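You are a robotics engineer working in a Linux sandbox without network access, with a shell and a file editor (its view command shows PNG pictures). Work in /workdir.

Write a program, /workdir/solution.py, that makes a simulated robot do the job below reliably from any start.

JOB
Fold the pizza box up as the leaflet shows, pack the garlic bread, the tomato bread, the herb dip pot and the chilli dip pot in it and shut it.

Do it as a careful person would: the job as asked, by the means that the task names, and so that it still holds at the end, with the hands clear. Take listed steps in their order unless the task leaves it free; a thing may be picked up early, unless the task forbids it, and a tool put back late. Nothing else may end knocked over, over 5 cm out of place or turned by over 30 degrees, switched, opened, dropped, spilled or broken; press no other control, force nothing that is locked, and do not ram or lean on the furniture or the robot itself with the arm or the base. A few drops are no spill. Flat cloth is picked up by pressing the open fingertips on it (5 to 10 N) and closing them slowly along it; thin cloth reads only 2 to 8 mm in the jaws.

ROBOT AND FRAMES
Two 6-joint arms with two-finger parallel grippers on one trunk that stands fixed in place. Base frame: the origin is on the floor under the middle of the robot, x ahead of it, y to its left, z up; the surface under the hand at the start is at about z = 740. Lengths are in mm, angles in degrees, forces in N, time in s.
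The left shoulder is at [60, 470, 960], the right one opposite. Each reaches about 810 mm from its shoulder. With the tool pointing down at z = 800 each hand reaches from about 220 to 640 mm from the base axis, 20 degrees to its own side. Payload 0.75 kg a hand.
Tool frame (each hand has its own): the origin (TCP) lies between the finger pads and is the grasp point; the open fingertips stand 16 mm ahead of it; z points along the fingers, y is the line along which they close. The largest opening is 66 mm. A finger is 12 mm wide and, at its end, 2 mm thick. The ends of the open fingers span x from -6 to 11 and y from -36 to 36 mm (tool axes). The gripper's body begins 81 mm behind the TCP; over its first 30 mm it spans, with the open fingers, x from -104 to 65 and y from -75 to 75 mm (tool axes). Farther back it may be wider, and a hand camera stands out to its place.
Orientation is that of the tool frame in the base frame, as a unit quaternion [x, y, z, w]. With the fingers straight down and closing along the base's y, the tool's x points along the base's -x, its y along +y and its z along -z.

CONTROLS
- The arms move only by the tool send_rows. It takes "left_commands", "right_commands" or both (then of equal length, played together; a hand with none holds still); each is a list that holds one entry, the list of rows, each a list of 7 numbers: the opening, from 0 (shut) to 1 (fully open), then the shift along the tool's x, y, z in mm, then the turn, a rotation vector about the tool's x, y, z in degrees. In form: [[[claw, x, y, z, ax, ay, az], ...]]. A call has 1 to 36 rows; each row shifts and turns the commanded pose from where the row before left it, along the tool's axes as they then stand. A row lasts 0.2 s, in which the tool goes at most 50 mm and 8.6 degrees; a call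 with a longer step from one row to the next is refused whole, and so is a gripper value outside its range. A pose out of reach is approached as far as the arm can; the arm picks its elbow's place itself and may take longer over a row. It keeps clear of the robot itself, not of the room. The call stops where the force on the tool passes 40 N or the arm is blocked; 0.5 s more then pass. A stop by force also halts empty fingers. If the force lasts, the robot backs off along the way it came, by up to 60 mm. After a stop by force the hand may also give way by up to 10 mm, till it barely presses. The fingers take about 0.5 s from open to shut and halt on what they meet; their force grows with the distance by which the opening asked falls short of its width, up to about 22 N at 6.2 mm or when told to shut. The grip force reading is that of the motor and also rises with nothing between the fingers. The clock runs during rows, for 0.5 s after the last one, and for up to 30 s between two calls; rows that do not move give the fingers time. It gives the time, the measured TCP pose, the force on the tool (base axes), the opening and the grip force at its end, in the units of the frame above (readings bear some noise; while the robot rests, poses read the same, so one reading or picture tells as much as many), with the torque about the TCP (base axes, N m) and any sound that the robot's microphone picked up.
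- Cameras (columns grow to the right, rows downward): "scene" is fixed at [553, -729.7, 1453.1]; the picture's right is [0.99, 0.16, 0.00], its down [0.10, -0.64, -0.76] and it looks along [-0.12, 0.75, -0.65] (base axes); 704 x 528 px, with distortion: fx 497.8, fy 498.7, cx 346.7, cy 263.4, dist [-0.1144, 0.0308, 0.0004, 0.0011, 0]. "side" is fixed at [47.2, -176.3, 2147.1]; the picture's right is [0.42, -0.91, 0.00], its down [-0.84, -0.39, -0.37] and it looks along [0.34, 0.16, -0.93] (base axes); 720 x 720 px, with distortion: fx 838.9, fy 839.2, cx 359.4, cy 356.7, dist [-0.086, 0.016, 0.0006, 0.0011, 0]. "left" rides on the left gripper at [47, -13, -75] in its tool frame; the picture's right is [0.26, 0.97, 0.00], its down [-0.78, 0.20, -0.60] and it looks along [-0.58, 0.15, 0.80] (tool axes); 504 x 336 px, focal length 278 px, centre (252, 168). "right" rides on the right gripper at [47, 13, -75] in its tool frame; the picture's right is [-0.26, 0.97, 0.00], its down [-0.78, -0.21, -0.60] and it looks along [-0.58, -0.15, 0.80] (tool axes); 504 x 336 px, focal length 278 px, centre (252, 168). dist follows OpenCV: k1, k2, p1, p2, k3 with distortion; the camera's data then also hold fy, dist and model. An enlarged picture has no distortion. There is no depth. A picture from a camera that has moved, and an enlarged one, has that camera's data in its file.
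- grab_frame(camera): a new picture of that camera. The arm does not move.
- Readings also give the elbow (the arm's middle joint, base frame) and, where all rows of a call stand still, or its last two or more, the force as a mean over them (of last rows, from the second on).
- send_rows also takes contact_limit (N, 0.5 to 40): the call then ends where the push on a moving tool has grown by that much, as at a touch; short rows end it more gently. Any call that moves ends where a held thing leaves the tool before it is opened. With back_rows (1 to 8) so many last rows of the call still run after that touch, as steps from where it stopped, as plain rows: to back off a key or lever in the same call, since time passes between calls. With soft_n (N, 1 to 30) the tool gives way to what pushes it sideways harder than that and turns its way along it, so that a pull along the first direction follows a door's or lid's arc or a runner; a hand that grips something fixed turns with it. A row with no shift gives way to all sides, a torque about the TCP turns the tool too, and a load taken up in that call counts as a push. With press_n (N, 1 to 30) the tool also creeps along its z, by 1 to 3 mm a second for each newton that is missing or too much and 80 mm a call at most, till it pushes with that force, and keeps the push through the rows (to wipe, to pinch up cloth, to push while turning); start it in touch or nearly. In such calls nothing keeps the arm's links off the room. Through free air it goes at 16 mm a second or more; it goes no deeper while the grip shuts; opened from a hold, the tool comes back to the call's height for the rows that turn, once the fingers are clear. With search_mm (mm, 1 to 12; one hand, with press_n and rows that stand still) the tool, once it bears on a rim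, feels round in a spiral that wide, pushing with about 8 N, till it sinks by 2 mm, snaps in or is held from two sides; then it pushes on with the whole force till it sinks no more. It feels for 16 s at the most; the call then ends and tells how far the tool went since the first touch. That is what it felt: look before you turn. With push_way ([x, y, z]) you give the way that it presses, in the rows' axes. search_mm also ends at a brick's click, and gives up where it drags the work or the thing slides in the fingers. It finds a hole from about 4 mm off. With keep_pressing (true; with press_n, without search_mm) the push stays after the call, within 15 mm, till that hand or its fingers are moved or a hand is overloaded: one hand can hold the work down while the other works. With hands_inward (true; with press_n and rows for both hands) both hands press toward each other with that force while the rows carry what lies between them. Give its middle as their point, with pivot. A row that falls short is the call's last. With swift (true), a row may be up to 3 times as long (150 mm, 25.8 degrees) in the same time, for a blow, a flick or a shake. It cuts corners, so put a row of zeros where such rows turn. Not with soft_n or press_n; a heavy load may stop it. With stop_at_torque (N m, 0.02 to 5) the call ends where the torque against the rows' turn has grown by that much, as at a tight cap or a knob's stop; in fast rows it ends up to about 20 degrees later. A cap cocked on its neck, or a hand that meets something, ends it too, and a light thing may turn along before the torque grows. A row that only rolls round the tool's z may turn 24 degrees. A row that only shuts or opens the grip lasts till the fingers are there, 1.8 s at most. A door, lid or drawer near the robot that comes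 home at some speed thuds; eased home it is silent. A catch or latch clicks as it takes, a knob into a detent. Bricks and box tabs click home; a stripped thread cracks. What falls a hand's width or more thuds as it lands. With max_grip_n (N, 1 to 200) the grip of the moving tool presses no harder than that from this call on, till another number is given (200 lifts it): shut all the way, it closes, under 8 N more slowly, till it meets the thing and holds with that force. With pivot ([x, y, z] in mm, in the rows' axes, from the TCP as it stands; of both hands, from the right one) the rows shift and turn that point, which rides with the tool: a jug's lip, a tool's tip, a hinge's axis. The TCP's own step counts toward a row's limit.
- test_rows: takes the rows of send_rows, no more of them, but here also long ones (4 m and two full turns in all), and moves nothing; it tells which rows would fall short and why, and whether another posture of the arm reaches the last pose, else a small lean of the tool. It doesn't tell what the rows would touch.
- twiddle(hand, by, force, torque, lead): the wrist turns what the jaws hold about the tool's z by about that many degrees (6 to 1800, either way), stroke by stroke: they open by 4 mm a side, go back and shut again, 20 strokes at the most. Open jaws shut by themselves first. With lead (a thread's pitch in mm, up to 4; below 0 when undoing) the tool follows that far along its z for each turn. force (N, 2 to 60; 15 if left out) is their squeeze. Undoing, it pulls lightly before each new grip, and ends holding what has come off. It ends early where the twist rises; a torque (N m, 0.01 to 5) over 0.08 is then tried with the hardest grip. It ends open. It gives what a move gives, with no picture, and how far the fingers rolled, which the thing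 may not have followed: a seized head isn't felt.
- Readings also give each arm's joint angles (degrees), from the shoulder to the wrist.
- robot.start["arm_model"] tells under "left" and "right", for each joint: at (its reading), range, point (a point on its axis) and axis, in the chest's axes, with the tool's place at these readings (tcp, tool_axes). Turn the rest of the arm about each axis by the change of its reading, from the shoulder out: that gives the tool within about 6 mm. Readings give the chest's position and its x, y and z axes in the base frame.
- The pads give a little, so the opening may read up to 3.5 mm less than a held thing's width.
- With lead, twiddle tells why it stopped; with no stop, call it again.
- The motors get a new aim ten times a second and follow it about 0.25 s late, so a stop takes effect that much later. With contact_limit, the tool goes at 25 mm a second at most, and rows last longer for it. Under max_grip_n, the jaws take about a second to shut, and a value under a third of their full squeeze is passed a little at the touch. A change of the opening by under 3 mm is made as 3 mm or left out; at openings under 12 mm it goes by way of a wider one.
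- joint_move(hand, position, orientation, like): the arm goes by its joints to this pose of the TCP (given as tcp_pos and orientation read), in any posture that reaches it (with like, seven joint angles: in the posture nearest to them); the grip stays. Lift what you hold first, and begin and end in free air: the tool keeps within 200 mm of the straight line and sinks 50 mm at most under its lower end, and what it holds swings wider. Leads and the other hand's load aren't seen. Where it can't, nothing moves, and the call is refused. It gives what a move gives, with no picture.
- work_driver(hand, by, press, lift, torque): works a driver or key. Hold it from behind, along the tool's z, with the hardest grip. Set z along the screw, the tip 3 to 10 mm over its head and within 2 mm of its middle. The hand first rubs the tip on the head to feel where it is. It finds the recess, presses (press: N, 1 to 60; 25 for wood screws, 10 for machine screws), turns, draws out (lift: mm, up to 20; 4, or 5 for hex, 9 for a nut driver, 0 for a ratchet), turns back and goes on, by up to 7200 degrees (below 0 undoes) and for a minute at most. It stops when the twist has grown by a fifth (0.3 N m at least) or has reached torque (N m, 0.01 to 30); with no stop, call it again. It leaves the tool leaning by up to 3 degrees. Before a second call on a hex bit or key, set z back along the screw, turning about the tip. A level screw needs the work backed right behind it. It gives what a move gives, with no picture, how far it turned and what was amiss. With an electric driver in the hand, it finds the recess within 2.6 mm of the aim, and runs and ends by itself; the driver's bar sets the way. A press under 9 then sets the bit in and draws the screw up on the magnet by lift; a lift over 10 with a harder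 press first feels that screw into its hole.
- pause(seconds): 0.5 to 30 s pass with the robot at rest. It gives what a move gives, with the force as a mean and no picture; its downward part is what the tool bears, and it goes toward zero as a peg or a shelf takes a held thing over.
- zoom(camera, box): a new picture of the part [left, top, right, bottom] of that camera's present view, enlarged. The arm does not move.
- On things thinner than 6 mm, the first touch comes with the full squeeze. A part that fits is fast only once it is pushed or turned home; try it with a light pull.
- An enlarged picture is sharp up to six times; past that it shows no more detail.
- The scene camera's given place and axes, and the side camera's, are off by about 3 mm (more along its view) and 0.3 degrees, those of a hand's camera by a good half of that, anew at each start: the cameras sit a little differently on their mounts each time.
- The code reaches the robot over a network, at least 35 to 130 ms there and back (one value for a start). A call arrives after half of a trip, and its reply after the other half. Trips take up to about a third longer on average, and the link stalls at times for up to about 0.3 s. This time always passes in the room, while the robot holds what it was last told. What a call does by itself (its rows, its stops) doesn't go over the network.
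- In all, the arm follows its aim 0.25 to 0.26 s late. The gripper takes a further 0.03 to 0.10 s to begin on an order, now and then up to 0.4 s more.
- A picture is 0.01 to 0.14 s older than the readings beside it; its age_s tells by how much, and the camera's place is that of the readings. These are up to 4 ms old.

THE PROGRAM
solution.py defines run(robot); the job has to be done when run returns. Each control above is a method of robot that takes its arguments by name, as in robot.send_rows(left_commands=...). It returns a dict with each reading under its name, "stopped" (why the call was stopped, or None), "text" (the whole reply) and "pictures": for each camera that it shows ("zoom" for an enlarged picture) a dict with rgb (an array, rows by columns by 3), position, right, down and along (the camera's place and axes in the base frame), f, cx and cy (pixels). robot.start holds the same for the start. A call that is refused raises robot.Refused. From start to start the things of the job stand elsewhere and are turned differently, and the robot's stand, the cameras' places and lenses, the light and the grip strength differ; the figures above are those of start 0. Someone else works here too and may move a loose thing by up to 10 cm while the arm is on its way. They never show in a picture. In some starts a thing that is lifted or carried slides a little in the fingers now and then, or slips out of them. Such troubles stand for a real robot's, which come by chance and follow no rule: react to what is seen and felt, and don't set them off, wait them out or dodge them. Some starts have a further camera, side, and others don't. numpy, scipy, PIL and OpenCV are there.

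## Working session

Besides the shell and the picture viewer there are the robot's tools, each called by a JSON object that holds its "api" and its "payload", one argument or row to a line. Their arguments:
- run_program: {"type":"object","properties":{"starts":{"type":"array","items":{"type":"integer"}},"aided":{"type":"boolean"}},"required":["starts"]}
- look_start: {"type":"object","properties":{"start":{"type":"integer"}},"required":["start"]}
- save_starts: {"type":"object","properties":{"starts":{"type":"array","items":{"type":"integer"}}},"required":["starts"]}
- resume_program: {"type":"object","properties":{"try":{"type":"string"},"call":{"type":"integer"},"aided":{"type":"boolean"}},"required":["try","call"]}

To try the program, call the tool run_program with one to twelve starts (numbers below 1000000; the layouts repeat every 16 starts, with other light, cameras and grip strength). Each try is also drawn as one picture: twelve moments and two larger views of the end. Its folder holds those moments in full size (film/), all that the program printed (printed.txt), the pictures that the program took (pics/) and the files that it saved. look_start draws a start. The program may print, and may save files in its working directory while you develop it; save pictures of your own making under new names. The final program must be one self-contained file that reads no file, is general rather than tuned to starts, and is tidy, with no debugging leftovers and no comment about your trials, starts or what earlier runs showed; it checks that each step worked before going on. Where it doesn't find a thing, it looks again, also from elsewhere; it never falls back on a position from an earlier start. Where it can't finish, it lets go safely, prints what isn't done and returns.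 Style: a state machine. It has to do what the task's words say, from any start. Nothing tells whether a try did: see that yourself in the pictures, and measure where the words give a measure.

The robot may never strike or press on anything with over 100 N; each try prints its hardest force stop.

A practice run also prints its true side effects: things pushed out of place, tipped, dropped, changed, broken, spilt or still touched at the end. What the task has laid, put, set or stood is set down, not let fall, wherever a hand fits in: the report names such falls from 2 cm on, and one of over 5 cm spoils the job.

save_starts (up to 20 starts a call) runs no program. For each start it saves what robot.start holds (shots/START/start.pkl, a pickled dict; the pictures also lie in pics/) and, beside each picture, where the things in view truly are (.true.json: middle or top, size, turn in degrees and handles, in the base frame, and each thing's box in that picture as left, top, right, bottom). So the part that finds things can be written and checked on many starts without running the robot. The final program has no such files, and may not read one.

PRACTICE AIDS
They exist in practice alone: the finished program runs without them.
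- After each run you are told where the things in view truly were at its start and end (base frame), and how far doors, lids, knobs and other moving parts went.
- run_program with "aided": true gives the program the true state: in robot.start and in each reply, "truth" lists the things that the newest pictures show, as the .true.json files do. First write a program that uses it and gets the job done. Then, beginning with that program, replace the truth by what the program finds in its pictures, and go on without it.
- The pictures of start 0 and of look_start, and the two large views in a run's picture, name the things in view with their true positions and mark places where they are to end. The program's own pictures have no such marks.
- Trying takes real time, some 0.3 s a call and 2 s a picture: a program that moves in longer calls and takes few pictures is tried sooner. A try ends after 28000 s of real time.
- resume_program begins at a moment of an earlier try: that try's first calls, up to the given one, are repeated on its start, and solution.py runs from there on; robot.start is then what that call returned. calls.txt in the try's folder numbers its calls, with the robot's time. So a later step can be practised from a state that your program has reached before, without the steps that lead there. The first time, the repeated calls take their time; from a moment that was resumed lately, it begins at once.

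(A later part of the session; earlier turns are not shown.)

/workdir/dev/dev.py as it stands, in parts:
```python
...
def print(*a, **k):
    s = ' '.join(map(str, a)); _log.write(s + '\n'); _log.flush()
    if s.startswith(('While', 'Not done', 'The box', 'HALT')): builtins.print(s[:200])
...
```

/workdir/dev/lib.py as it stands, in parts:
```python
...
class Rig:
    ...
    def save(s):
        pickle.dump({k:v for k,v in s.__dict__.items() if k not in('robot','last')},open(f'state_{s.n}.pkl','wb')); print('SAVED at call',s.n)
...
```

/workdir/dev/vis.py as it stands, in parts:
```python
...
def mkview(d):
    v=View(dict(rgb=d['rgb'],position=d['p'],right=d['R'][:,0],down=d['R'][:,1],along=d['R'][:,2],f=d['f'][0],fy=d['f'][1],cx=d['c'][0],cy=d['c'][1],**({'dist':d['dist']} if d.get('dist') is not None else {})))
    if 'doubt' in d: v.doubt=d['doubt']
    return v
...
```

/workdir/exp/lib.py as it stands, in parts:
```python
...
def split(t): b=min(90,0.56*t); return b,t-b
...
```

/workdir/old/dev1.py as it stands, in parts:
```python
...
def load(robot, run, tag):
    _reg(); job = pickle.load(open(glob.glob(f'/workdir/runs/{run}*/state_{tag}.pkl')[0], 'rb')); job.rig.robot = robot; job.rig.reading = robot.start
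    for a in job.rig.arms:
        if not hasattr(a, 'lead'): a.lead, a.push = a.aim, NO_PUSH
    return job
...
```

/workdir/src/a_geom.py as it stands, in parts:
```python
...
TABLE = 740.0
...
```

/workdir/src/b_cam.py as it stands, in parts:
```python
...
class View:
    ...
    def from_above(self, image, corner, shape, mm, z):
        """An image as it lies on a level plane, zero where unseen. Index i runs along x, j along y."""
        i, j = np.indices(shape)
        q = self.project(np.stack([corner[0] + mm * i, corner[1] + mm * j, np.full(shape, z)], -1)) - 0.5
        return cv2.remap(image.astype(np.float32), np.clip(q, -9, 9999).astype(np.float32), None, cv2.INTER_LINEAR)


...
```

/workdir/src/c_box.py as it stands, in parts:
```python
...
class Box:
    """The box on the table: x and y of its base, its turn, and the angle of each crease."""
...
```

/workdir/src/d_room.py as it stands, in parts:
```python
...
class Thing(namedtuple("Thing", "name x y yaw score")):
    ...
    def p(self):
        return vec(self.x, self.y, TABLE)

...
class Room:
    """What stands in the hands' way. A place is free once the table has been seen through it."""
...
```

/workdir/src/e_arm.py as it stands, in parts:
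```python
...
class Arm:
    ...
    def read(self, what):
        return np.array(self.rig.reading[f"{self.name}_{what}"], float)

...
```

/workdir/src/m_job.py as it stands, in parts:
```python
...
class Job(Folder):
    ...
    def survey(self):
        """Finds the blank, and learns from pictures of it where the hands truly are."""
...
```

```bash
cd /workdir; cat src/d_room.py
```

```text
# ------------------------------------------------------ the things to be packed

# Length, width and height, and the place in the box.
THINGS = {"garlic bread": (vec(89, 48, 20), (35, 27)), "tomato bread": (vec(89, 48, 20), (-35, 27)),
          "herb dip pot": (vec(53, 53, 22), (35, -50)), "chilli dip pot": (vec(53, 53, 22), (-35, -50))}


class Thing(namedtuple("Thing", "name x y yaw score")):
    """A bread or a pot where it was seen. A bread's length lies along `yaw`."""

    @property
    def is_bread(self):
        return "bread" in self.name

    @property
    def p(self):
        return vec(self.x, self.y, TABLE)

    def ring(self, z, scale=1.0):
        a = np.linspace(0, 2 * math.pi, 28, endpoint=False)
        round_ = np.column_stack([np.cos(a), np.sin(a), 0 * a])
        shape = np.sign(round_) * np.abs(round_)**(0.75 if self.is_bread else 1) * THINGS[self.name][0] / 2
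        return self.p + z * Z + scale * shape @ rz(math.radians(self.yaw)).T


def strange(view, box):
    """Up to 1 where a picture shows something that is neither table nor card, -1 on those, 0 on the robot."""
    chroma = np.log((view.smooth[..., ::2] + 8) / (view.smooth[..., 1:2] + 8))
    coloured = np.maximum(view.card, (chroma < -0.12).all(-1))
    pale = np.clip((view.smooth.min(-1) - 130) / 60, 0, 1)
    result = np.maximum(coloured, 0.7 * pale) * (1 - view.table) - view.table
    on_box = cv2.dilate(view.mask(box.polygons()), np.ones((5, 5))) > 0
    if (on_box & (view.card > 0.5)).sum() > 200:
        plain = on_box & (view.card > 0.5)
        off = chroma - np.median(chroma[plain], 0)
        deeper, other = off @ [0.8, -0.6], off @ [0.6, 0.8]
        lit = view.light > np.median(view.light[plain]) - 0.25
        odd = np.maximum(np.maximum(np.abs(other) / 0.09, -deeper / 0.18), deeper / np.where(lit, 0.16, 0.4))
        result = np.where(on_box, np.clip(3 * (odd - 1), -1, 1) * (1 - view.table) * (1 - view.hidden), result)
    return result.astype(np.float32)


def search_thing(views, box, name, around, reach, taken):
    """The best match for a thing's shape within `reach` of a place, other than the things `taken`."""
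    mm, n = 3.0, int(reach / 3) + 24
    corner, shape = around[:2] - n * mm, (2 * n + 1, 2 * n + 1)
    maps = [strange(view, box) for view in views]
    tops = np.array([view.from_above(m, corner, shape, mm, TABLE + 20) for view, m in zip(views, maps)])
    evidence = (tops.sum(0) / np.maximum(np.abs(tops).sum(0), 0.7)).astype(np.float32)
    places = corner + mm * np.indices(shape).transpose(1, 2, 0)
    allowed = np.linalg.norm(places - around[:2], axis=-1) <= reach
    for other in taken:
        allowed &= np.linalg.norm(places - other.p[:2], axis=-1) > 42
    best = Thing(name, *around[:2], 0, -1)
    for yaw in range(0, 180, 10) if best.is_bread else [0]:
        inner = np.zeros((47, 47), np.uint8)
        cv2.fillPoly(inner, [np.round(Thing(name, 0, 0, yaw, 0).ring(0)[:, 1::-1] / mm + 23).astype(np.int32)], 1)
        rim = cv2.dilate(inner, cv2.getStructuringElement(cv2.MORPH_ELLIPSE, (11, 11))) - inner
        kernel = (inner / inner.sum() - rim / rim.sum()).astype(np.float32) / 2
        score = np.where(allowed, cv2.filter2D(evidence, -1, kernel, borderType=cv2.BORDER_CONSTANT), -1)
        at = np.unravel_index(np.argmax(score), shape)
        if score[at] > best.score:
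            best = Thing(name, *places[at], yaw, score[at])

    def covered(x):
        thing, total = best._replace(x=x[0], y=x[1], yaw=x[2]), 0
        body = np.r_[thing.ring(THINGS[name][0][2], 0.97), thing.ring(2, 0.97 if thing.is_bread else 0.82)]
        for view, m in zip(views, maps):
            if view.depth(body).min() > 20:
                mask = np.zeros(m.shape, np.uint8)
                cv2.fillConvexPoly(mask, cv2.convexHull(((view.project(body) - 0.5) * 16).astype(np.int32)), 1, shift=4)
                total += m[mask > 0].sum()
        return total - 0.5 * ((x - best[1:4])**2).sum()

    return Thing(name, *climb(covered, vec(*best[1:4]), [X, Y, 2 * Z][:2 + best.is_bread], 4, 0.5), best.score)


def redness(views, thing):
    """How much more red than green the top of a thing looks."""
    values = []
    for view in views:
        q = view.project(np.concatenate([thing.ring(20, scale) for scale in (0.3, 0.55, 0.8)]))
        red, green = (sample(view.smooth[..., c], q) + 8 for c in (0, 1))
        values += np.log(red / green)[(sample(view.hidden, q, 0, 1) == 0) & (sample(view.table, q) < 0.5)].tolist()
    return np.mean(values) if values else 0.0


def search_things(views, box):
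    """Finds four things on the table. The longer two are the breads, and colour tells the rest."""
    names, spots = list(THINGS), []
    for _ in names:
        spots.append(max((search_thing(views, box, name, vec(500, y), 330, spots) for name in names[::2] for y in (330, -160)),
                         key=lambda thing: thing.score))
    matches = sorted(([search_thing(views, box, name, spot.p, 20, []) for name in names[::2]] for spot in spots),
                     key=lambda match: match[1].score - match[0].score)
    found = [thing for kind in (0, 1) for thing in sorted((match[kind] for match in matches[2 * kind:2 * kind + 2]),
                                                          key=lambda thing: redness(views, thing))]
    return [thing._replace(name=name) for name, thing in zip(names, found)]


# ------------------------------------------------------------------ the room

class Room:
    """What stands in the hands' way. A place is free once the table has been seen through it."""

    CORNER, SHAPE, CELL = vec(100, -700, TABLE), (80, 140, 42), 10.0

    def __init__(self):
        self.x, self.y, self.z = self.CORNER[:, None, None, None] + self.CELL * np.indices(self.SHAPE)
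        self.free = np.zeros(self.SHAPE, bool)
        self.blue = np.zeros(self.SHAPE[:2], bool)
        self.things = {}
        self.edge = None
        self.set_solid((self.x > 590 + 0.35 * (self.z - TABLE)) | (self.y < -340) & (self.z < TABLE + 160))

    def set_solid(self, solid):
        """Only at the back of the table does anything stand as high as the hands travel."""
        solid = solid & ((self.z < TABLE + 160) | (self.x > 570))
        robot = (self.x < 195) & (self.z < 865)
        outside, inside = (distance_transform_edt(part) * self.CELL for part in (~(solid | robot), solid | robot))
        self.distance = np.where(outside > 0, outside - self.CELL / 2, self.CELL / 2 - inside)

    def carve(self, view, box):
        through = cv2.erode(np.maximum(view.table, view.card * view.mask(box.polygons())), np.ones((3, 3)))
        self.blue |= view.from_above(view.table, self.CORNER, self.SHAPE[:2], self.CELL, TABLE) > 0.9
        for k, z in enumerate(self.z[0, 0]):
            if z < view.p[2] - 30:
                self.free[..., k] |= view.from_above(through, self.CORNER, self.SHAPE[:2], self.CELL, z) > 0.9

    def build(self):
        """What is not free and stands on the table is solid. It may lean away from the robot."""
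        rows = self.blue.sum(0) > 8
        self.edge = np.percentile(self.x[self.blue.argmax(0), 0, 0][rows], 25) - self.CELL / 2
        floor = ~self.free[..., 0] & (self.x[..., 0] > self.edge + 25)
        for thing in self.things.values():
            floor &= np.hypot(self.x[..., 0] - thing.x, self.y[..., 0] - thing.y) > THINGS[thing.name][0][0] / 2 + 28
        solid = np.zeros(self.SHAPE, bool)
        solid[..., 0] = cv2.morphologyEx(floor.astype(np.uint8), cv2.MORPH_OPEN, np.ones((3, 3)))
        for k in range(1, self.SHAPE[2]):
            solid[..., k] = ~self.free[..., k] & (solid[..., k - 1] | np.roll(solid[..., k - 1], k % 2, 0))
        self.set_solid(solid)

    def clearance(self, P, radii=0.0, but=None):
        """The least distance of some balls from what stands in the room, but for one of the things."""
        least = (map_coordinates(self.distance, ((P - self.CORNER) / self.CELL).T, order=1, mode="nearest") - radii).min()
        for thing in self.things.values():
            if thing.name != but and np.abs(P - thing.p).max(1).min() < 130:
                least = min(least, (cdist(P, thing.ring(12, 0.8)).min(1) - radii).min() - 8)
        return least
```

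View /workdir/runs/129_start204/room.png

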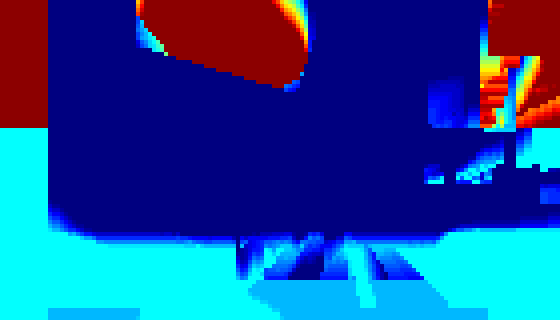

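```bash
cd /workdir; cat src/m_job.py; cat src/b_cam.py; cat dev/rethings.py
```

```text
# ------------------------------------------------------------------- the job

# The hand's turn about the vertical, its pitch and roll, and the camera's distance from the blank.
CALIBRATION_VIEWS = [(-135, 30, 0, 330), (-95, 15, 25, 290), (-60, 25, -15, 340), (-10, 0, 0, 280),
                     (0, 25, 20, 330), (50, 15, -25, 280), (95, 25, 10, 340), (135, 35, -10, 300)]
WALLS = ("near wall", "far wall")
EARS = ("near front ear", "far front ear", "near back ear", "far back ear")
# The states in their order, each with what it achieves and how often it may be entered.
STATES = {"survey": ("finding the blank", 4), "find_things": ("finding the breads and pots", 3),
          "raise_walls": ("raising the side walls", 40), "fold_ears": ("folding the ears in", 10),
          "raise_front": ("raising the front wall", 16), "lock_front": ("locking the inner wall", 9),
          "raise_lid": ("raising back wall and lid", 12), "fold_wings": ("folding wings and flap", 44),
          "lift_lid_off": ("lifting the lid off the table", 6), "pack": ("packing", 14),
          "swing_lid": ("bringing the lid over", 6), "shut": ("shutting the lid", 12), "check": ("the last check", 4)}


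class Job(Folder):
    """The states. Each makes one move, sees how it went and returns the next state."""

    def __init__(self, robot):
        super().__init__(robot)
        self.views = []
        self.packed = {}
        self.carrying = None

    def calibration_shots(self, arm):
        shots, obstacles = [], (None, self.other_balls(arm))
        for spin, pitch, roll, distance in CALIBRATION_VIEWS:
            R = turn(Z, (spin - 42) * arm.side) @ axes(X) @ turn(Y, pitch) @ turn(X, roll * arm.side)
            sight = R @ unit(vec(-0.45, 0.15 * arm.side, 0.8))
            p = self.box.P(0, 70 if arm is self.left else -170, 0) - distance * sight + R @ vec(-47, 0, 91)
            p = vec(min(p[0], 520), p[1], max(p[2], TABLE + 110))
            for _ in range(20):
                q = arm.solve(p, R)
                if q is not None and q[2] > 0.6 and self.clearance(arm, q, OPEN, obstacles) > 15:
                    self.swing(arm, At(p, R, OPEN))
                    shots.append(arm.shot())
                    break
                p = p + 20 * unit(vec(330, 200 * arm.side, TABLE + 220) - p)
        self.park(arm)
        return shots

    def survey(self):
        """Finds the blank, and learns from pictures of it where the hands truly are."""
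        for arm in self.rig.arms:
            arm.resync()
        self.rig.play({arm: arm.sweep(arm.aim, self.home_joints(arm), OPEN) for arm in self.rig.arms})
        views = [self.scene_view()]
        for arm in self.rig.arms:
            self.face(arm, vec(430, 60 + 60 * arm.side, TABLE), -arm.side * Y, 420)
            views.append(arm.view())
            views[-1].doubt = vec(20, 20, 10)
            self.park(arm)
        self.box = search_blank(views)
        seen = track(views[:1], self.box, 15, {})
        if seen.count > 100:
            self.box = seen.box
        DEBUG_SURVEY(self, seen)
        self.views = []
        for arm in self.rig.arms:
            shots = self.calibration_shots(arm)
            if arm.calibrate(shots, self.box) < 5:
                raise Trouble(f"the pictures of the {arm.name} hand do not agree on the blank")
            self.views += [arm.in_room(*shot) for shot in shots]
        x = fit_camera(views[0], self.box, self.box.origin, (10, 6, 4, 3), (6, 0.5))[0]
        self.scene = self.scene.moved(x, self.box.origin)
        self.views.append(views[0].moved(x, self.box.origin))
        before = self.box
        self.inspect(self.left, 15)
        if np.abs(self.box.points() - before.points()).max() > 5:
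            raise Trouble("the blank has been moved")
        return "find_things"

    def find_things(self):
        """Looks over both ends of the table for the breads, the pots and what stands in the way."""
        for arm, y in ((self.left, 420), (self.right, -270)):
            for x, spin in ((400, 70), (520, 0), (560, -50)):
                self.face(arm, vec(x, y, TABLE), turn(Z, spin * arm.side) @ X, 380)
                self.views.append(arm.view())
            self.park(arm)
        found = search_things(self.views, self.box)
        self.room.things = {thing.name: thing for thing in found if thing.score > 0.5}
        for view in self.views:
            self.room.carve(view, self.box)
        self.room.build()
        DEBUG_ROOM(self, found)
        if len(self.room.things) < len(THINGS):
            raise Trouble("not all breads and pots are to be seen")
        self.views = []
        return "raise_walls"

    def raise_walls(self):
        """Leaflet, step 2. The walls give way as the ears are folded, and are then set upright again."""
        eared = self.box[EARS[-1]] > 45
        name = next((name for name in WALLS if self.box[name] < 86 - (2 if eared else 6) * self.tries[name, eared]), None)
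        if name is None:
            return "raise_front" if eared else "fold_ears"
        if self.box[name] < 15:
            self.pry(self.left, name, "floor from behind")
        elif self.box[name] < 42:
            self.bend(self.left, name, 15 if self.box[name] < 30 else 30, 2, 55)
        elif eared:
            self.tries[name, eared] += 1
            self.bend(self.left, name, 12, 4, 88)
        else:
            self.press_over(self.left, name, 152, "floor from behind")
            self.unsure.update({ear: (-14, 10) for ear in EARS if PANELS[ear][0] == name})
            self.tries[name, eared] += 1
        self.inspect(self.left, 25)
        return "raise_walls"

    def fold_ears(self):
        """Leaflet, step 3."""
        name = next((name for name in EARS if self.box[name] < 62), None)
        if name is None:
            return "raise_walls"
        try:
            self.arrange([self.ear_move(self.left, name)[0]], 72, "lid's end")
            arm, hold = self.left, "lid's end"
        except NoRoom:
            arm, hold = self.right, "front"
        self.turn_ear(arm, name, hold)
        self.inspect(arm, 10, (0, -20, 10))
        return "fold_ears"

    def raise_front(self):
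        """Leaflet, step 4."""
        if self.box["front wall"] > 32:
            return "lock_front"
        if self.box.slope("inner wall") < 11:
            self.pry(self.left, "inner wall", "floor from behind")
            self.unsure.update({"inner wall": (7, 7), "wall top": (9, 6)})
        else:
            self.lift_front()
        self.inspect(self.left)
        return "raise_front"

    def is_locked(self):
        """Only its tabs keep the front wall upright with the inner wall turned down."""
        return self.box["front wall"] > 75 and (self.rig.clicks > 0 or self.box.slope("inner wall") > 245)

    def lock_front(self):
        """Leaflet, step 5."""
        if not self.is_locked():
            if min(self.box["near wall"], self.box["far wall"]) < 80:
                return "raise_walls"
            self.roll_front()
            self.press_tabs_home()
            self.inspect(self.left)
            return "lock_front"
        self.locked = True
        self.press_down(vec(0, 90, 51), X, 30, 28, 8)
        self.box = self.box.folded({"front wall": 89, "wall top": 88, "inner wall": 92})
        return "raise_lid"

    def raise_lid(self):
        """Leaflet, step 6."""
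        if self.box["flap"] < 15:
            self.pry(self.right, "flap", "lid" if self.box.slope("lid") > 4 else "floor from the front")
            if self.holding == "lid":
                self.release()
            self.inspect(self.right)
            return "raise_lid"
        self.lift_lid()
        self.inspect(self.right, 15)
        return "fold_wings"

    def fold_wings(self):
        """Leaflet, step 7."""
        name = next((name for name, least in LID_EDGES.items() if self.box[name] < least), None)
        if name is None:
            return "lift_lid_off"
        if self.box[name] < 15:
            self.pry(self.right, name, "lid")
        elif name == "flap":
            self.bend(self.right, name, 36, 8, 73, "lid", 22)
        elif self.box[name] < 45:
            self.bend(self.right, name, 30, 0, 58, "lid", 22)
        else:
            self.press_over(self.right, name, 160 if self.box[name] < 75 else 168, "lid")
        self.inspect(self.right)
        return "fold_wings"

    def lift_lid_off(self):
        """Leaves the lid standing off the table, ready to be shut."""
        self.release()
        self.park(self.left)
        self.inspect(self.right, 15)
        if self.box.slope("lid") > 10:
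            return "pack"
        self.prop_lid("floor between the things" if self.packed else "floor from the front")
        return "lift_lid_off"

    def packing_move(self, arm, name):
        """Taking a thing from where it was last seen and setting it in its place."""
        thing, (size, slot) = self.room.things[name], THINGS[name]
        # In the box, fingers that lean farther would bear on the front wall or bend an ear back.
        most = 34 if thing.is_bread else 26

        def way(posture, box):
            yaw, cant, lean, s = posture
            now, put_lean = self.room.things[name], np.clip(lean, -most, most)
            along = turn(Z, yaw + (now.yaw if now.is_bread else 0)) @ X
            pick, put = (At(p + 5 * Z + corner_lift(R) + 8 * R[:, 2] * [1, 1, 0], R, gap) for p, R, gap in (
                (now.p + (self.floor_under(now, box) + 20 * abs(sin(cant))) * Z, turn(along, cant) @ axes(along, lean * along), OPEN),
                (box.P(*slot, CARD + 0.5 + 0.4 * size[0] * abs(sin(lean - put_lean))), box.B @ axes(s * Y, put_lean * s * Y), 60)))
            watch = pick._replace(p=pick.p + 40 * Z - 40 * pick.R[:, 2] - 35 * along)
            berth = -8 if self.floor_under(now, box) else 4 if now.is_bread else 14
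            return [put._replace(berth=-8), put._replace(p=put.p + 70 * Z), pick._replace(berth=berth), watch._replace(berth=berth)]

        grips = product((0, 180), (0, 5, -5, 10, -10)) if thing.is_bread else product(range(0, 360, 30), [0])
        return Move(arm, [(0.5 * abs(lean) + 1.4 * abs(cant), (yaw, cant, lean, s)) for yaw, cant in grips
                          for lean in (0, 10, -10, 18, -18, 26, -26, 34, -34, 42, -42) for s in (1, -1)], way, 0, name)

    @staticmethod
    def floor_under(thing, box):
        return CARD if np.abs((thing.p - box.origin) @ box.B).max() < 90 else 0

    def find_thing(self, arm, name, reach, least=0.45):
        """Looks for a thing near where it was. Returns how far from there it is seen: infinite if it is not."""
        others = [thing for thing in {**self.room.things, **self.packed}.values() if thing.name != name]
        before = self.room.things[name]
        seen = search_thing([arm.view()], self.box, name, before.p, reach, others)
        DEBUG_THING(self, seen)
        if seen.score < least:
            return np.inf
        self.room.things[name] = seen._replace(yaw=before.yaw + (seen.yaw - before.yaw + 90) % 180 - 90)
        return np.linalg.norm(seen.p - before.p)

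    def close_in(self, arm, name, way):
        """Brings the fingers right over a thing, looking till two looks agree. Tells whether they did."""
        self.swing(arm, way()[3])
        if self.find_thing(arm, name, 30) > 20:
            return False
        for _ in range(3):
            pick = way()[2]
            arm.move(pick._replace(p=pick.p + 27 * Z))
            arm.settle()
            shift = self.find_thing(arm, name, 24, 0.25)
            if not 4 < shift < 15:
                return shift <= 4
        return False

    def pack(self):
        """Sets the next thing in the box."""
        name = next((name for name in THINGS if name not in self.packed), None)
        if name is None:
            return "swing_lid"
        thing = self.room.things[name]
        arm = self.left if thing.is_bread else self.right
        self.release()
        self.park(self.other(arm))
        self.face(arm, thing.p, unit((thing.p - arm.shoulder) * [1, 1, 0]), 300)
        if self.find_thing(arm, name, 130) == np.inf:
            raise Trouble(f"the {name} is not where it was")
        move = self.packing_move(arm, name)
        self.arrange([move], 95)
        self.park(self.other(arm))
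        posture = self.posture_for(move)
        if not self.close_in(arm, name, lambda: move.way(posture, self.box)):
            return "pack"
        pick = move.way(posture, self.box)[2]
        arm.move(pick._replace(p=pick.p + 20 * Z), pick, step=6)
        arm.grip(0, 3, max_grip_n=4 if thing.is_bread else 12)
        width = arm.width()
        DEBUG_W(arm, True)
        if not 34 < width < 58:
            raise Trouble(f"the fingers have missed the {name}")
        # The hand may have nudged the box on its way down.
        with suppress(Trouble):
            self.inspect(self.other(arm), 25)
        self.park(self.other(arm))
        put, over_put, _, _ = move.way(posture, self.box)
        self.carrying = arm, self.room.things.pop(name), pick
        arm.move(At(pick.p + 30 * Z), step=10, max_grip_n=5.5 if thing.is_bread else 14)
        self.swing(arm, over_put._replace(gap=None), 75)
        arm.move(At(put.p + 15 * Z), step=12)
        arm.settle()
        arm.move(At(put.p), step=4)
        self.carrying = None
        self.room.things[name] = Thing(name, *self.box.P(*THINGS[name][1], 0)[:2], self.box.yaw + 90, 1)
        DEBUG_W(arm, True)
        arm.grip(width + 10, 3)
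        arm.move(At(over_put.p), max_grip_n=200)
        self.face(arm, self.box.P(*THINGS[name][1], 20), -arm.side * self.box.V, 260)
        self.look(arm, 10)
        if self.find_thing(arm, name, 30) < 20 and self.leaves_room_for_flap(self.room.things[name]):
            self.packed[name] = self.room.things.pop(name)
        return "pack"

    def leaves_room_for_flap(self, thing):
        return ((thing.ring(0) - self.box.origin) @ self.box.V).max() < 83

    def put_back(self):
        """Sets a thing that is still in the fingers down where it was taken from."""
        (arm, thing, pick), self.carrying = self.carrying, None
        if arm.width() < 30:
            self.room.things[thing.name] = thing._replace(x=arm.pose()[0][0], y=arm.pose()[0][1])
            return
        with suppress(Trouble):
            self.swing(arm, pick._replace(p=pick.p + 30 * Z, gap=None), 75)
            arm.move(At(pick.p), step=5)
        self.room.things[thing.name] = thing

    def swing_lid(self):
        """Leaflet, step 8, till the lid stands ajar."""
        if self.box.slope("lid") >= 135:
            self.back_up_lid()
        elif min(self.box["near wing"], self.box["far wing"]) < (86 if self.tries["lid"] else 75):
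            return "fold_wings"
        else:
            self.tries["lid"] += 1
            self.bring_lid_over()
        return "shut"

    def is_shut(self):
        """The lid springs open unless wings and flap are inside."""
        return self.box.slope("lid") > 171

    def shut(self):
        """The rest of step 8."""
        if self.is_parked(self.right):
            return "check" if self.is_shut() else "swing_lid"
        self.press_lid_shut()
        self.park(self.right)
        self.inspect(self.left, 20)
        return "shut"

    def check(self):
        """Sees from the other side that the lid stays shut with the hands clear."""
        self.park(self.left)
        self.rig.wait(5)
        self.unsure.update({"back wall": (self.box["back wall"], 5), "lid": (self.box["lid"], 12)})
        self.inspect(self.right, 15, (0, 0, 40))
        self.park(self.right)
        return "done" if self.is_shut() else "swing_lid"

    def recover(self):
        """Lets go, draws the hands clear and sees how the box now stands."""
        if self.carrying:
            self.put_back()
        self.back_off()
        if self.room.edge is not None:
            self.find_box_again()

    def give_up(self, state):
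        for step in (self.back_off, lambda: self.park(self.left), lambda: self.park(self.right)):
            with suppress(Trouble, self.rig.robot.Refused):
                step()
        names = list(STATES)
        print("Not done:", ", ".join(STATES[name][0] for name in names[names.index(state):]))


def run(robot):
    job, state, entered = Job(robot), "survey", Counter()
    state = DEBUG_START(job)
    while state != "done":
        entered[state] += 1
        if entered[state] > STATES[state][1]:
            return job.give_up(state)
        DEBUG_STATE(job, state)
        try:
            state = getattr(job, state)()
        except (Trouble, robot.Refused, ValueError) as trouble:
            print(f"While {STATES[state][0]}: {trouble}")
            DEBUG_TROUBLE(job)
            try:
                job.recover()
            except (Trouble, robot.Refused, ValueError) as trouble:
                print(f"While drawing back: {trouble}")
    print("The box is folded, packed and shut.")
# ------------------------------------------------------------------- cameras

# The logarithms of the blue table's red and blue over its green.
TABLE_CHROMA = vec(-0.235, 0.215)


def without_cast(rgb):
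    """Undoes a camera's colour cast, as the table shows it."""
    some = rgb[::3, ::3].reshape(-1, 3) + 1
    chroma = np.log(some[:, ::2] / some[:, 1:2])
    blue = (chroma[:, 1] > np.maximum(chroma[:, 0] + 0.15, 0)) & (some[:, 2] > 80) & (some[:, 2] < 250)
    if blue.sum() < 200:
        return rgb
    return rgb * np.exp(np.insert(TABLE_CHROMA - np.median(chroma[blue], 0), 1, 0)).astype(np.float32)


class View:
    """A picture, what its colours tell, and the camera that took it."""

    def __init__(self, picture):
        self.rgb = np.asarray(picture["rgb"])
        self.p = np.array(picture["position"], float)
        self.R = np.column_stack([picture["right"], picture["down"], picture["along"]])
        self.f = vec(picture["f"], picture.get("fy", picture["f"]))
        self.c = vec(picture["cx"], picture["cy"])
        self.dist = np.array(picture["dist"], float) if "dist" in picture else None
        self.size = vec(*self.rgb.shape[1::-1])
        self.doubt = vec(1.5, 1.5, 1.5)
        self.smooth = without_cast(cv2.GaussianBlur(self.rgb.astype(np.float32), (0, 0), 0.7))
        bright = self.smooth.sum(-1)
        self.light = np.log(bright + 40)
        self.warm = self.smooth[..., 0] - self.smooth[..., 2]
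        tint = self.warm / (bright + 60)
        robot = ((self.smooth.max(-1) < 75) & (np.abs(self.warm) < 16)).astype(np.uint8)
        self.hidden = cv2.dilate(cv2.erode(robot, np.ones((5, 5))), np.ones((11, 11)))
        self.card = np.clip((tint - 0.06) / 0.04, 0, 1)
        self.table = np.clip((-tint - 0.05) / 0.04, 0, 1) * (self.smooth[..., 2] > self.smooth[..., 1])
        evidence = (1.25 * self.card - 0.75 * self.table - 0.25) * (1 - self.hidden)
        self.evidence = cv2.resize(evidence.astype(np.float32), None, fx=0.5, fy=0.5, interpolation=cv2.INTER_AREA)

    def placed(self, p, R):
        other = object.__new__(View)
        other.__dict__.update(self.__dict__, p=p, R=R)
        return other

    def moved(self, x, about):
        """The view from a camera that is shifted by x[:3] and turned by x[3:] about a point."""
        R = from_rotvec(x[3:])
        return self.placed(about + R @ (self.p - about) + x[:3], R @ self.R)

    def depth(self, P):
        return (P - self.p) @ self.R[:, 2]

    def project(self, P):
        d = (P - self.p) @ self.R
        a = d[..., :2] / np.maximum(d[..., 2:], 1e-3)
        if self.dist is not None:
            k1, k2, p1, p2, k3 = self.dist
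            x, y = np.clip(a[..., 0], -1.5, 1.5), np.clip(a[..., 1], -1.5, 1.5)
            r = x * x + y * y
            s = 1 + k1 * r + k2 * r * r + k3 * r**3
            a = np.stack([x * s + 2 * p1 * x * y + p2 * (r + 2 * x * x),
                          y * s + p1 * (r + 2 * y * y) + 2 * p2 * x * y], -1)
        return self.c + self.f * a

    def normals(self, P, along, out):
        """Pixels of edge points, and the picture's unit vectors across the edge, to the side `out`."""
        q = self.project(P)
        n = (self.project(P + along) - q)[:, ::-1] * [1, -1]
        n /= np.maximum(np.linalg.norm(n, axis=1), 1e-9)[:, None]
        return q, n * np.where(((self.project(P + out) - q) * n).sum(1) < 0, -1, 1)[:, None]

    def mask(self, polygons, scale=1.0):
        """The pixels that some flat polygons cover."""
        mask = np.zeros((self.size[::-1] * scale).round().astype(int), np.uint8)
        for P in polygons:
            d = self.depth(P) - 20
            if d.min() < 0:
                ahead = []
                for a, b, da, db in zip(P, np.roll(P, -1, 0), d, np.roll(d, -1)):
                    ahead += [a] * int(da > 0) + [a + (b - a) * da / (da - db + 1e-9)] * int(da * db < 0)
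                P = np.array(ahead)
            if len(P):
                cv2.fillPoly(mask, [((self.project(P) * scale - 0.5) * 16).astype(np.int32)], 1, shift=4)
        return mask

    def from_above(self, image, corner, shape, mm, z):
        """An image as it lies on a level plane, zero where unseen. Index i runs along x, j along y."""
        i, j = np.indices(shape)
        q = self.project(np.stack([corner[0] + mm * i, corner[1] + mm * j, np.full(shape, z)], -1)) - 0.5
        return cv2.remap(image.astype(np.float32), np.clip(q, -9, 9999).astype(np.float32), None, cv2.INTER_LINEAR)


def sample(image, pixels, order=1, outside=np.nan):
    return map_coordinates(image, [pixels[..., 1] - 0.5, pixels[..., 0] - 0.5], order=order, cval=outside)


def falls(image, hidden, q, n, reach):
    """Offsets along the normals, and how steeply the image falls at each."""
    s = np.arange(-reach - 1.5, reach + 1.6, 0.5)
    line = q[:, None] + s[None, :, None] * n[:, None]
    profile = sample(image, line)
    return s[2:-2], np.nan_to_num(profile[:, :-4] - profile[:, 4:]) * (sample(hidden, line[:, 2:-2], 0, 1) == 0)


def steepest(s, fall, least):
    """The offset of the steepest near fall along each normal, and which of them are clear edges."""
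    k = np.clip(np.argmax(fall * np.exp(-(s / s[-1])**2 / 2), 1), 1, len(s) - 2)
    a, b, c = (fall[np.arange(len(k)), k + i] for i in (-1, 0, 1))
    offset = s[k] + 0.25 * np.clip((a - c) / np.minimum(a - 2 * b + c, -1e-6), -2, 2)
    return offset, (b > least) & (a > 0) & (c > 0)


import sys, os, re; exec(open('/workdir/dev/vis.py').read())
exec(open('/workdir/src/d_room.py').read())
from multiprocessing import Pool
cv2.setNumThreads(1)
def one(f):
    views, st = pickle.load(open(f, 'rb')); views = [mkview(v) for v in views]; box = Box(st)
    found = search_things(views, box); r = Room(); r.things = {t.name: t for t in found}
    for v in views: r.carve(v, box)
    r.build()
    old = [l for l in open(os.path.dirname(f) + '/log.txt') if l.startswith('edge')][-1]
    o = np.array(re.findall(r'(-?\d+),(-?\d+),(-?\d+) s([\d.]+)', old), float)
    n = np.array([(t.x, t.y, t.yaw, t.score) for t in found])
    return f.split('/')[-2], np.abs(n - o)[:, :2].max(), o[:, 3].min(), n[:, 3].min(), old.split()[1], r.edge, int((r.distance < 0).sum())
if __name__ == '__main__':
    files = sorted(f for p in sys.argv[1:] for f in glob.glob(f'/workdir/runs/{p}/survey.pkl'))
    with Pool(2) as p:
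        for r in p.imap(one, files): print('%s shift %.1f min score %.2f -> %.2f edge %s -> %s solid %d' % r)
```

```bash
cd /workdir; cat dev/vis.py | head -40; cat > dev/bluemap.py <<'E'
import sys, os, re; exec(open('/workdir/dev/vis.py').read())
exec(open('/workdir/src/d_room.py').read())
views, st = pickle.load(open(f'/workdir/runs/{sys.argv[1]}/survey.pkl', 'rb')); views = [mkview(v) for v in views]; box = Box(st)
tiles=[]
for i,v in enumerate(views):
    b = v.from_above(v.table, Room.CORNER, Room.SHAPE[:2], Room.CELL, TABLE) > 0.9
    n = b[:18].sum()
    print(i, v.size, n, b.sum())
    if n>5:
        a = cv2.resize(v.rgb,(504,336)); t = cv2.resize((v.table*255).astype(np.uint8),(504,336))
        tiles.append(np.hstack([a, np.dstack([t]*3)]))
from PIL import Image
Image.fromarray(np.vstack(tiles[:4])).save('/tmp/a.png')
E
python3 dev/bluemap.py 129_start204
```

```text
import pickle,numpy as np,cv2,time,glob
for _f in ('a_geom','b_cam','c_box'): exec(open(f'/workdir/src/{_f}.py').read())
np.set_printoptions(precision=1,suppress=True,linewidth=200)
def mkview(d):
    v=View(dict(rgb=d['rgb'],position=d['p'],right=d['R'][:,0],down=d['R'][:,1],along=d['R'][:,2],f=d['f'][0],fy=d['f'][1],cx=d['c'][0],cy=d['c'][1],**({'dist':d['dist']} if d.get('dist') is not None else {})))
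    if 'doubt' in d: v.doubt=d['doubt']
    return v
def draw(v,box):
    im=v.rgb.copy(); e=box.edges(v); off,fd=find_edges(v,e,2.5)
    im[v.hidden>0]=im[v.hidden>0]//2+np.array([40,0,40],np.uint8)
    for q,o,f in zip(e.q,e.outer,fd): cv2.circle(im,tuple(((q-0.5)*4).round().astype(int).tolist()),4,((0,255,0) if o else (0,255,255)) if f else (255,0,0),-1,shift=2)
    return im
def mosaic(ims,cols,w=504,path='/tmp/a.png'):
    ims=[cv2.resize(i,(w,int(w*2/3)),interpolation=cv2.INTER_AREA) for i in ims]
    while len(ims)%cols: ims.append(ims[0]*0)
    cv2.imwrite(path,np.vstack([np.hstack(ims[i:i+cols]) for i in range(0,len(ims),cols)])[...,::-1])
0 [504. 336.] 0 295
1 [504. 336.] 0 95
2 [504. 336.] 0 570
3 [504. 336.] 0 772
4 [504. 336.] 0 581
5 [504. 336.] 0 1011
6 [504. 336.] 0 653
7 [504. 336.] 0 345
8 [504. 336.] 0 321
9 [504. 336.] 356 659
10 [504. 336.] 0 494
11 [504. 336.] 0 793
12 [504. 336.] 0 383
13 [504. 336.] 0 1465
14 [504. 336.] 0 790
15 [504. 336.] 0 227
16 [704. 528.] 0 3551
17 [504. 336.] 0 680
18 [504. 336.] 0 1322
19 [504. 336.] 0 1577
20 [504. 336.] 0 1163
21 [504. 336.] 0 1789
22 [504. 336.] 0 1910
```

View /tmp/a.png

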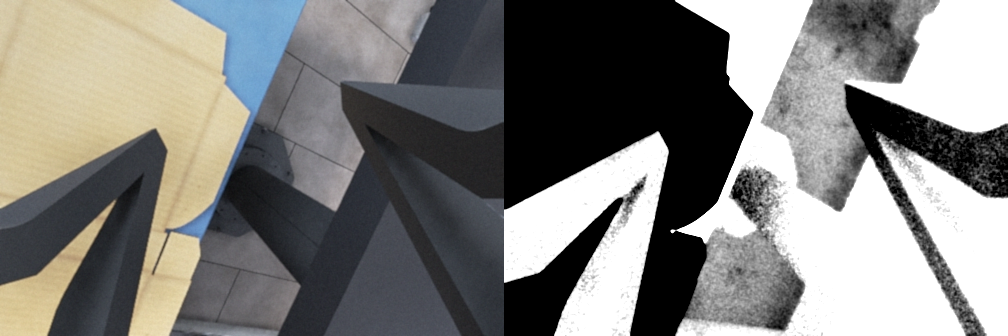

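```bash
cd /workdir; cat > dev/wbstats.py <<'E'
import sys, os, re; exec(open('/workdir/dev/vis.py').read())
from multiprocessing import Pool
def one(f):
    views, st = pickle.load(open(f, 'rb'))
    out=[]
    for i,d in enumerate(views):
        rgb = cv2.GaussianBlur(d['rgb'].astype(np.float32), (0, 0), 0.7)
        some = rgb[::3, ::3].reshape(-1, 3) + 1
        c = np.log(some[:, ::2] / some[:, 1:2])
        blue = (c[:, 1] > np.maximum(c[:, 0] + 0.15, 0)) & (some[:, 2] > 80) & (some[:, 2] < 250)
        if blue.sum()<200: out.append([np.nan]*8); continue
        m = np.median(c[blue],0)
        b2 = blue & (some[:,2]>120) & (c[:,1]>c[:,0]+0.25)
        m2 = np.median(c[b2],0) if b2.sum()>50 else [np.nan]*2
        out.append([*m, np.median(some[blue,2]), blue.sum(), *m2, np.median(some[b2,2]) if b2.any() else 0, b2.sum()])
    return f.split('/')[-2], np.array(out)
if __name__=='__main__':
    np.set_printoptions(precision=2)
    files = sorted(f for p in sys.argv[1:] for f in glob.glob(f'/workdir/runs/{p}/survey.pkl'))
    with Pool(2) as p:
        for n,o in p.imap(one, files):
            L=o[list(range(0,8))+[17,18,19]] if len(o)==23 else o[:8]; R=o[list(range(8,16))+[20,21,22]] if len(o)==23 else o[8:16]
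            s=''
            for A in (L,R):
                s+=f" | r {np.nanmin(A[:,4]):.2f}..{np.nanmax(A[:,4]):.2f} b {np.nanmin(A[:,5]):.2f}..{np.nanmax(A[:,5]):.2f} lum {np.nanmin(A[:,6]):.0f}..{np.nanmax(A[:,6]):.0f} d {np.nanmax(np.abs(A[:,:2]-A[:,4:6])):.2f}"
            print(n[:3],n[9:], s)
E
python3 dev/wbstats.py '129_*' '128_*' '114_*' 2>&1 | grep -v Warn
```

```text
114 176  | r -0.22..-0.21 b 0.21..0.22 lum 125..145 d 0.02 | r -0.23..-0.22 b 0.19..0.20 lum 137..158 d 0.01
114 177  | r -0.27..-0.26 b 0.23..0.25 lum 130..147 d 0.01 | r -0.25..-0.24 b 0.22..0.23 lum 148..166 d 0.00
114 178  | r -0.27..-0.26 b 0.21..0.23 lum 121..132 d 0.01 | r -0.21..-0.20 b 0.15..0.17 lum 126..139 d 0.01
114 179  | r -0.25..-0.24 b 0.18..0.20 lum 128..159 d 0.01 | r -0.27..-0.26 b 0.20..0.22 lum 152..173 d 0.00
114 180  | r -0.31..-0.30 b 0.26..0.28 lum 135..173 d 0.01 | r -0.32..-0.30 b 0.27..0.28 lum 154..177 d 0.00
114 181  | r -0.25..-0.24 b 0.19..0.22 lum 128..147 d 0.01 | r -0.25..-0.24 b 0.19..0.20 lum 135..157 d 0.01
114 182  | r -0.26..-0.25 b 0.20..0.22 lum 0..127 d 0.02 | r -0.24..-0.22 b 0.17..0.18 lum 127..141 d 0.01
114 183  | r -0.26..-0.24 b 0.25..0.27 lum 133..181 d 0.01 | r -0.26..-0.24 b 0.25..0.26 lum 150..169 d 0.00
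114 184  | r -0.33..-0.31 b 0.29..0.31 lum 133..148 d 0.02 | r -0.33..-0.32 b 0.30..0.31 lum 153..188 d 0.01
114 185  | r -0.21..-0.20 b 0.18..0.19 lum 142..178 d 0.01 | r -0.31..-0.29 b 0.22..0.23 lum 139..169 d 0.00
114 188  | r -0.22..-0.21 b 0.22..0.24 lum 132..153 d 0.02 | r -0.27..-0.23 b 0.19..0.23 lum 179..225 d 0.00
114 190  | r -0.29..-0.28 b 0.34..0.36 lum 133..163 d 0.02 | r -0.28..-0.26 b 0.30..0.33 lum 156..187 d 0.01
128 186  | r -0.22..-0.21 b 0.21..0.22 lum 154..181 d 0.01 | r -0.28..-0.27 b 0.22..0.25 lum 183..208 d 0.00
128 187  | r -0.25..-0.24 b 0.20..0.22 lum 135..158 d 0.02 | r -0.30..-0.27 b 0.21..0.24 lum 134..172 d 0.01
128 189  | r -0.26..-0.25 b 0.23..0.26 lum 140..182 d 0.01 | r -0.28..-0.27 b 0.25..0.27 lum 164..200 d 0.00
128 191  | r -0.20..-0.18 b 0.23..0.25 lum 124..150 d 0.02 | r -0.26..-0.25 b 0.24..0.26 lum 123..156 d 0.01
128 192  | r -0.23..-0.22 b 0.21..0.23 lum 136..162 d 0.01 | r -0.30..-0.28 b 0.26..0.27 lum 151..176 d 0.00
128 193  | r -0.23..-0.22 b 0.24..0.25 lum 128..145 d 0.01 | r -0.20..-0.18 b 0.17..0.19 lum 134..154 d 0.01
128 194  | r -0.26..-0.25 b 0.19..0.21 lum 131..159 d 0.01 | r -0.31..-0.30 b 0.22..0.23 lum 175..210 d 0.00
128 195  | r -0.26..-0.24 b 0.20..0.23 lum 120..143 d 0.03 | r -0.29..-0.27 b 0.23..0.25 lum 148..170 d 0.00
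128 196  | r -0.29..-0.27 b 0.31..0.33 lum 140..176 d 0.01 | r -0.26..-0.25 b 0.27..0.28 lum 160..190 d 0.00
128 197  | r -0.16..-0.15 b 0.16..0.17 lum 145..176 d 0.00 | r -0.27..-0.26 b 0.19..0.21 lum 169..209 d 0.00
128 198  | r -0.21..-0.19 b 0.19..0.24 lum 159..184 d 0.01 | r -0.27..-0.25 b 0.19..0.23 lum 194..205 d 0.00
128 199  | r -0.23..-0.22 b 0.23..0.26 lum 135..177 d 0.02 | r -0.23..-0.22 b 0.24..0.25 lum 153..193 d 0.00
129 197  | r -0.16..-0.15 b 0.16..0.17 lum 148..176 d 0.01 | r -0.27..-0.26 b 0.19..0.21 lum 169..199 d 0.00
129 200  | r -0.19..-0.17 b 0.20..0.21 lum 141..154 d 0.01 | r -0.37..-0.36 b 0.30..0.32 lum 169..207 d 0.01
129 201  | r -0.18..-0.16 b 0.18..0.20 lum 122..147 d 0.01 | r -0.24..-0.23 b 0.21..0.23 lum 131..149 d 0.01
129 202  | r -0.20..-0.19 b 0.20..0.22 lum 127..136 d 0.02 | r -0.23..-0.21 b 0.21..0.24 lum 133..148 d 0.01
129 203  | r -0.14..-0.14 b 0.12..0.13 lum 131..159 d 0.02 | r -0.19..-0.18 b 0.15..0.16 lum 142..170 d 0.01
129 204  | r -0.27..-0.25 b 0.26..0.29 lum 162..209 d 0.00 | r -0.33..-0.30 b 0.21..0.28 lum 192..233 d 0.25
129 205  | r -0.33..-0.31 b 0.27..0.29 lum 143..182 d 0.01 | r -0.34..-0.32 b 0.29..0.31 lum 164..208 d 0.00
129 206  | r -0.24..-0.23 b 0.17..0.19 lum 120..132 d 0.02 | r -0.28..-0.27 b 0.19..0.20 lum 129..146 d 0.01
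129 207  | r -0.27..-0.25 b 0.20..0.23 lum 124..146 d 0.02 | r -0.26..-0.24 b 0.22..0.23 lum 128..144 d 0.01
129 208  | r -0.28..-0.27 b 0.21..0.24 lum 135..158 d 0.01 | r -0.28..-0.26 b 0.22..0.24 lum 143..168 d 0.00
129 209  | r -0.22..-0.21 b 0.25..0.26 lum 132..148 d 0.01 | r -0.30..-0.28 b 0.28..0.30 lum 153..179 d 0.01
129 210  | r -0.23..-0.21 b 0.22..0.24 lum 135..164 d 0.01 | r -0.24..-0.24 b 0.22..0.23 lum 152..188 d 0.00
```

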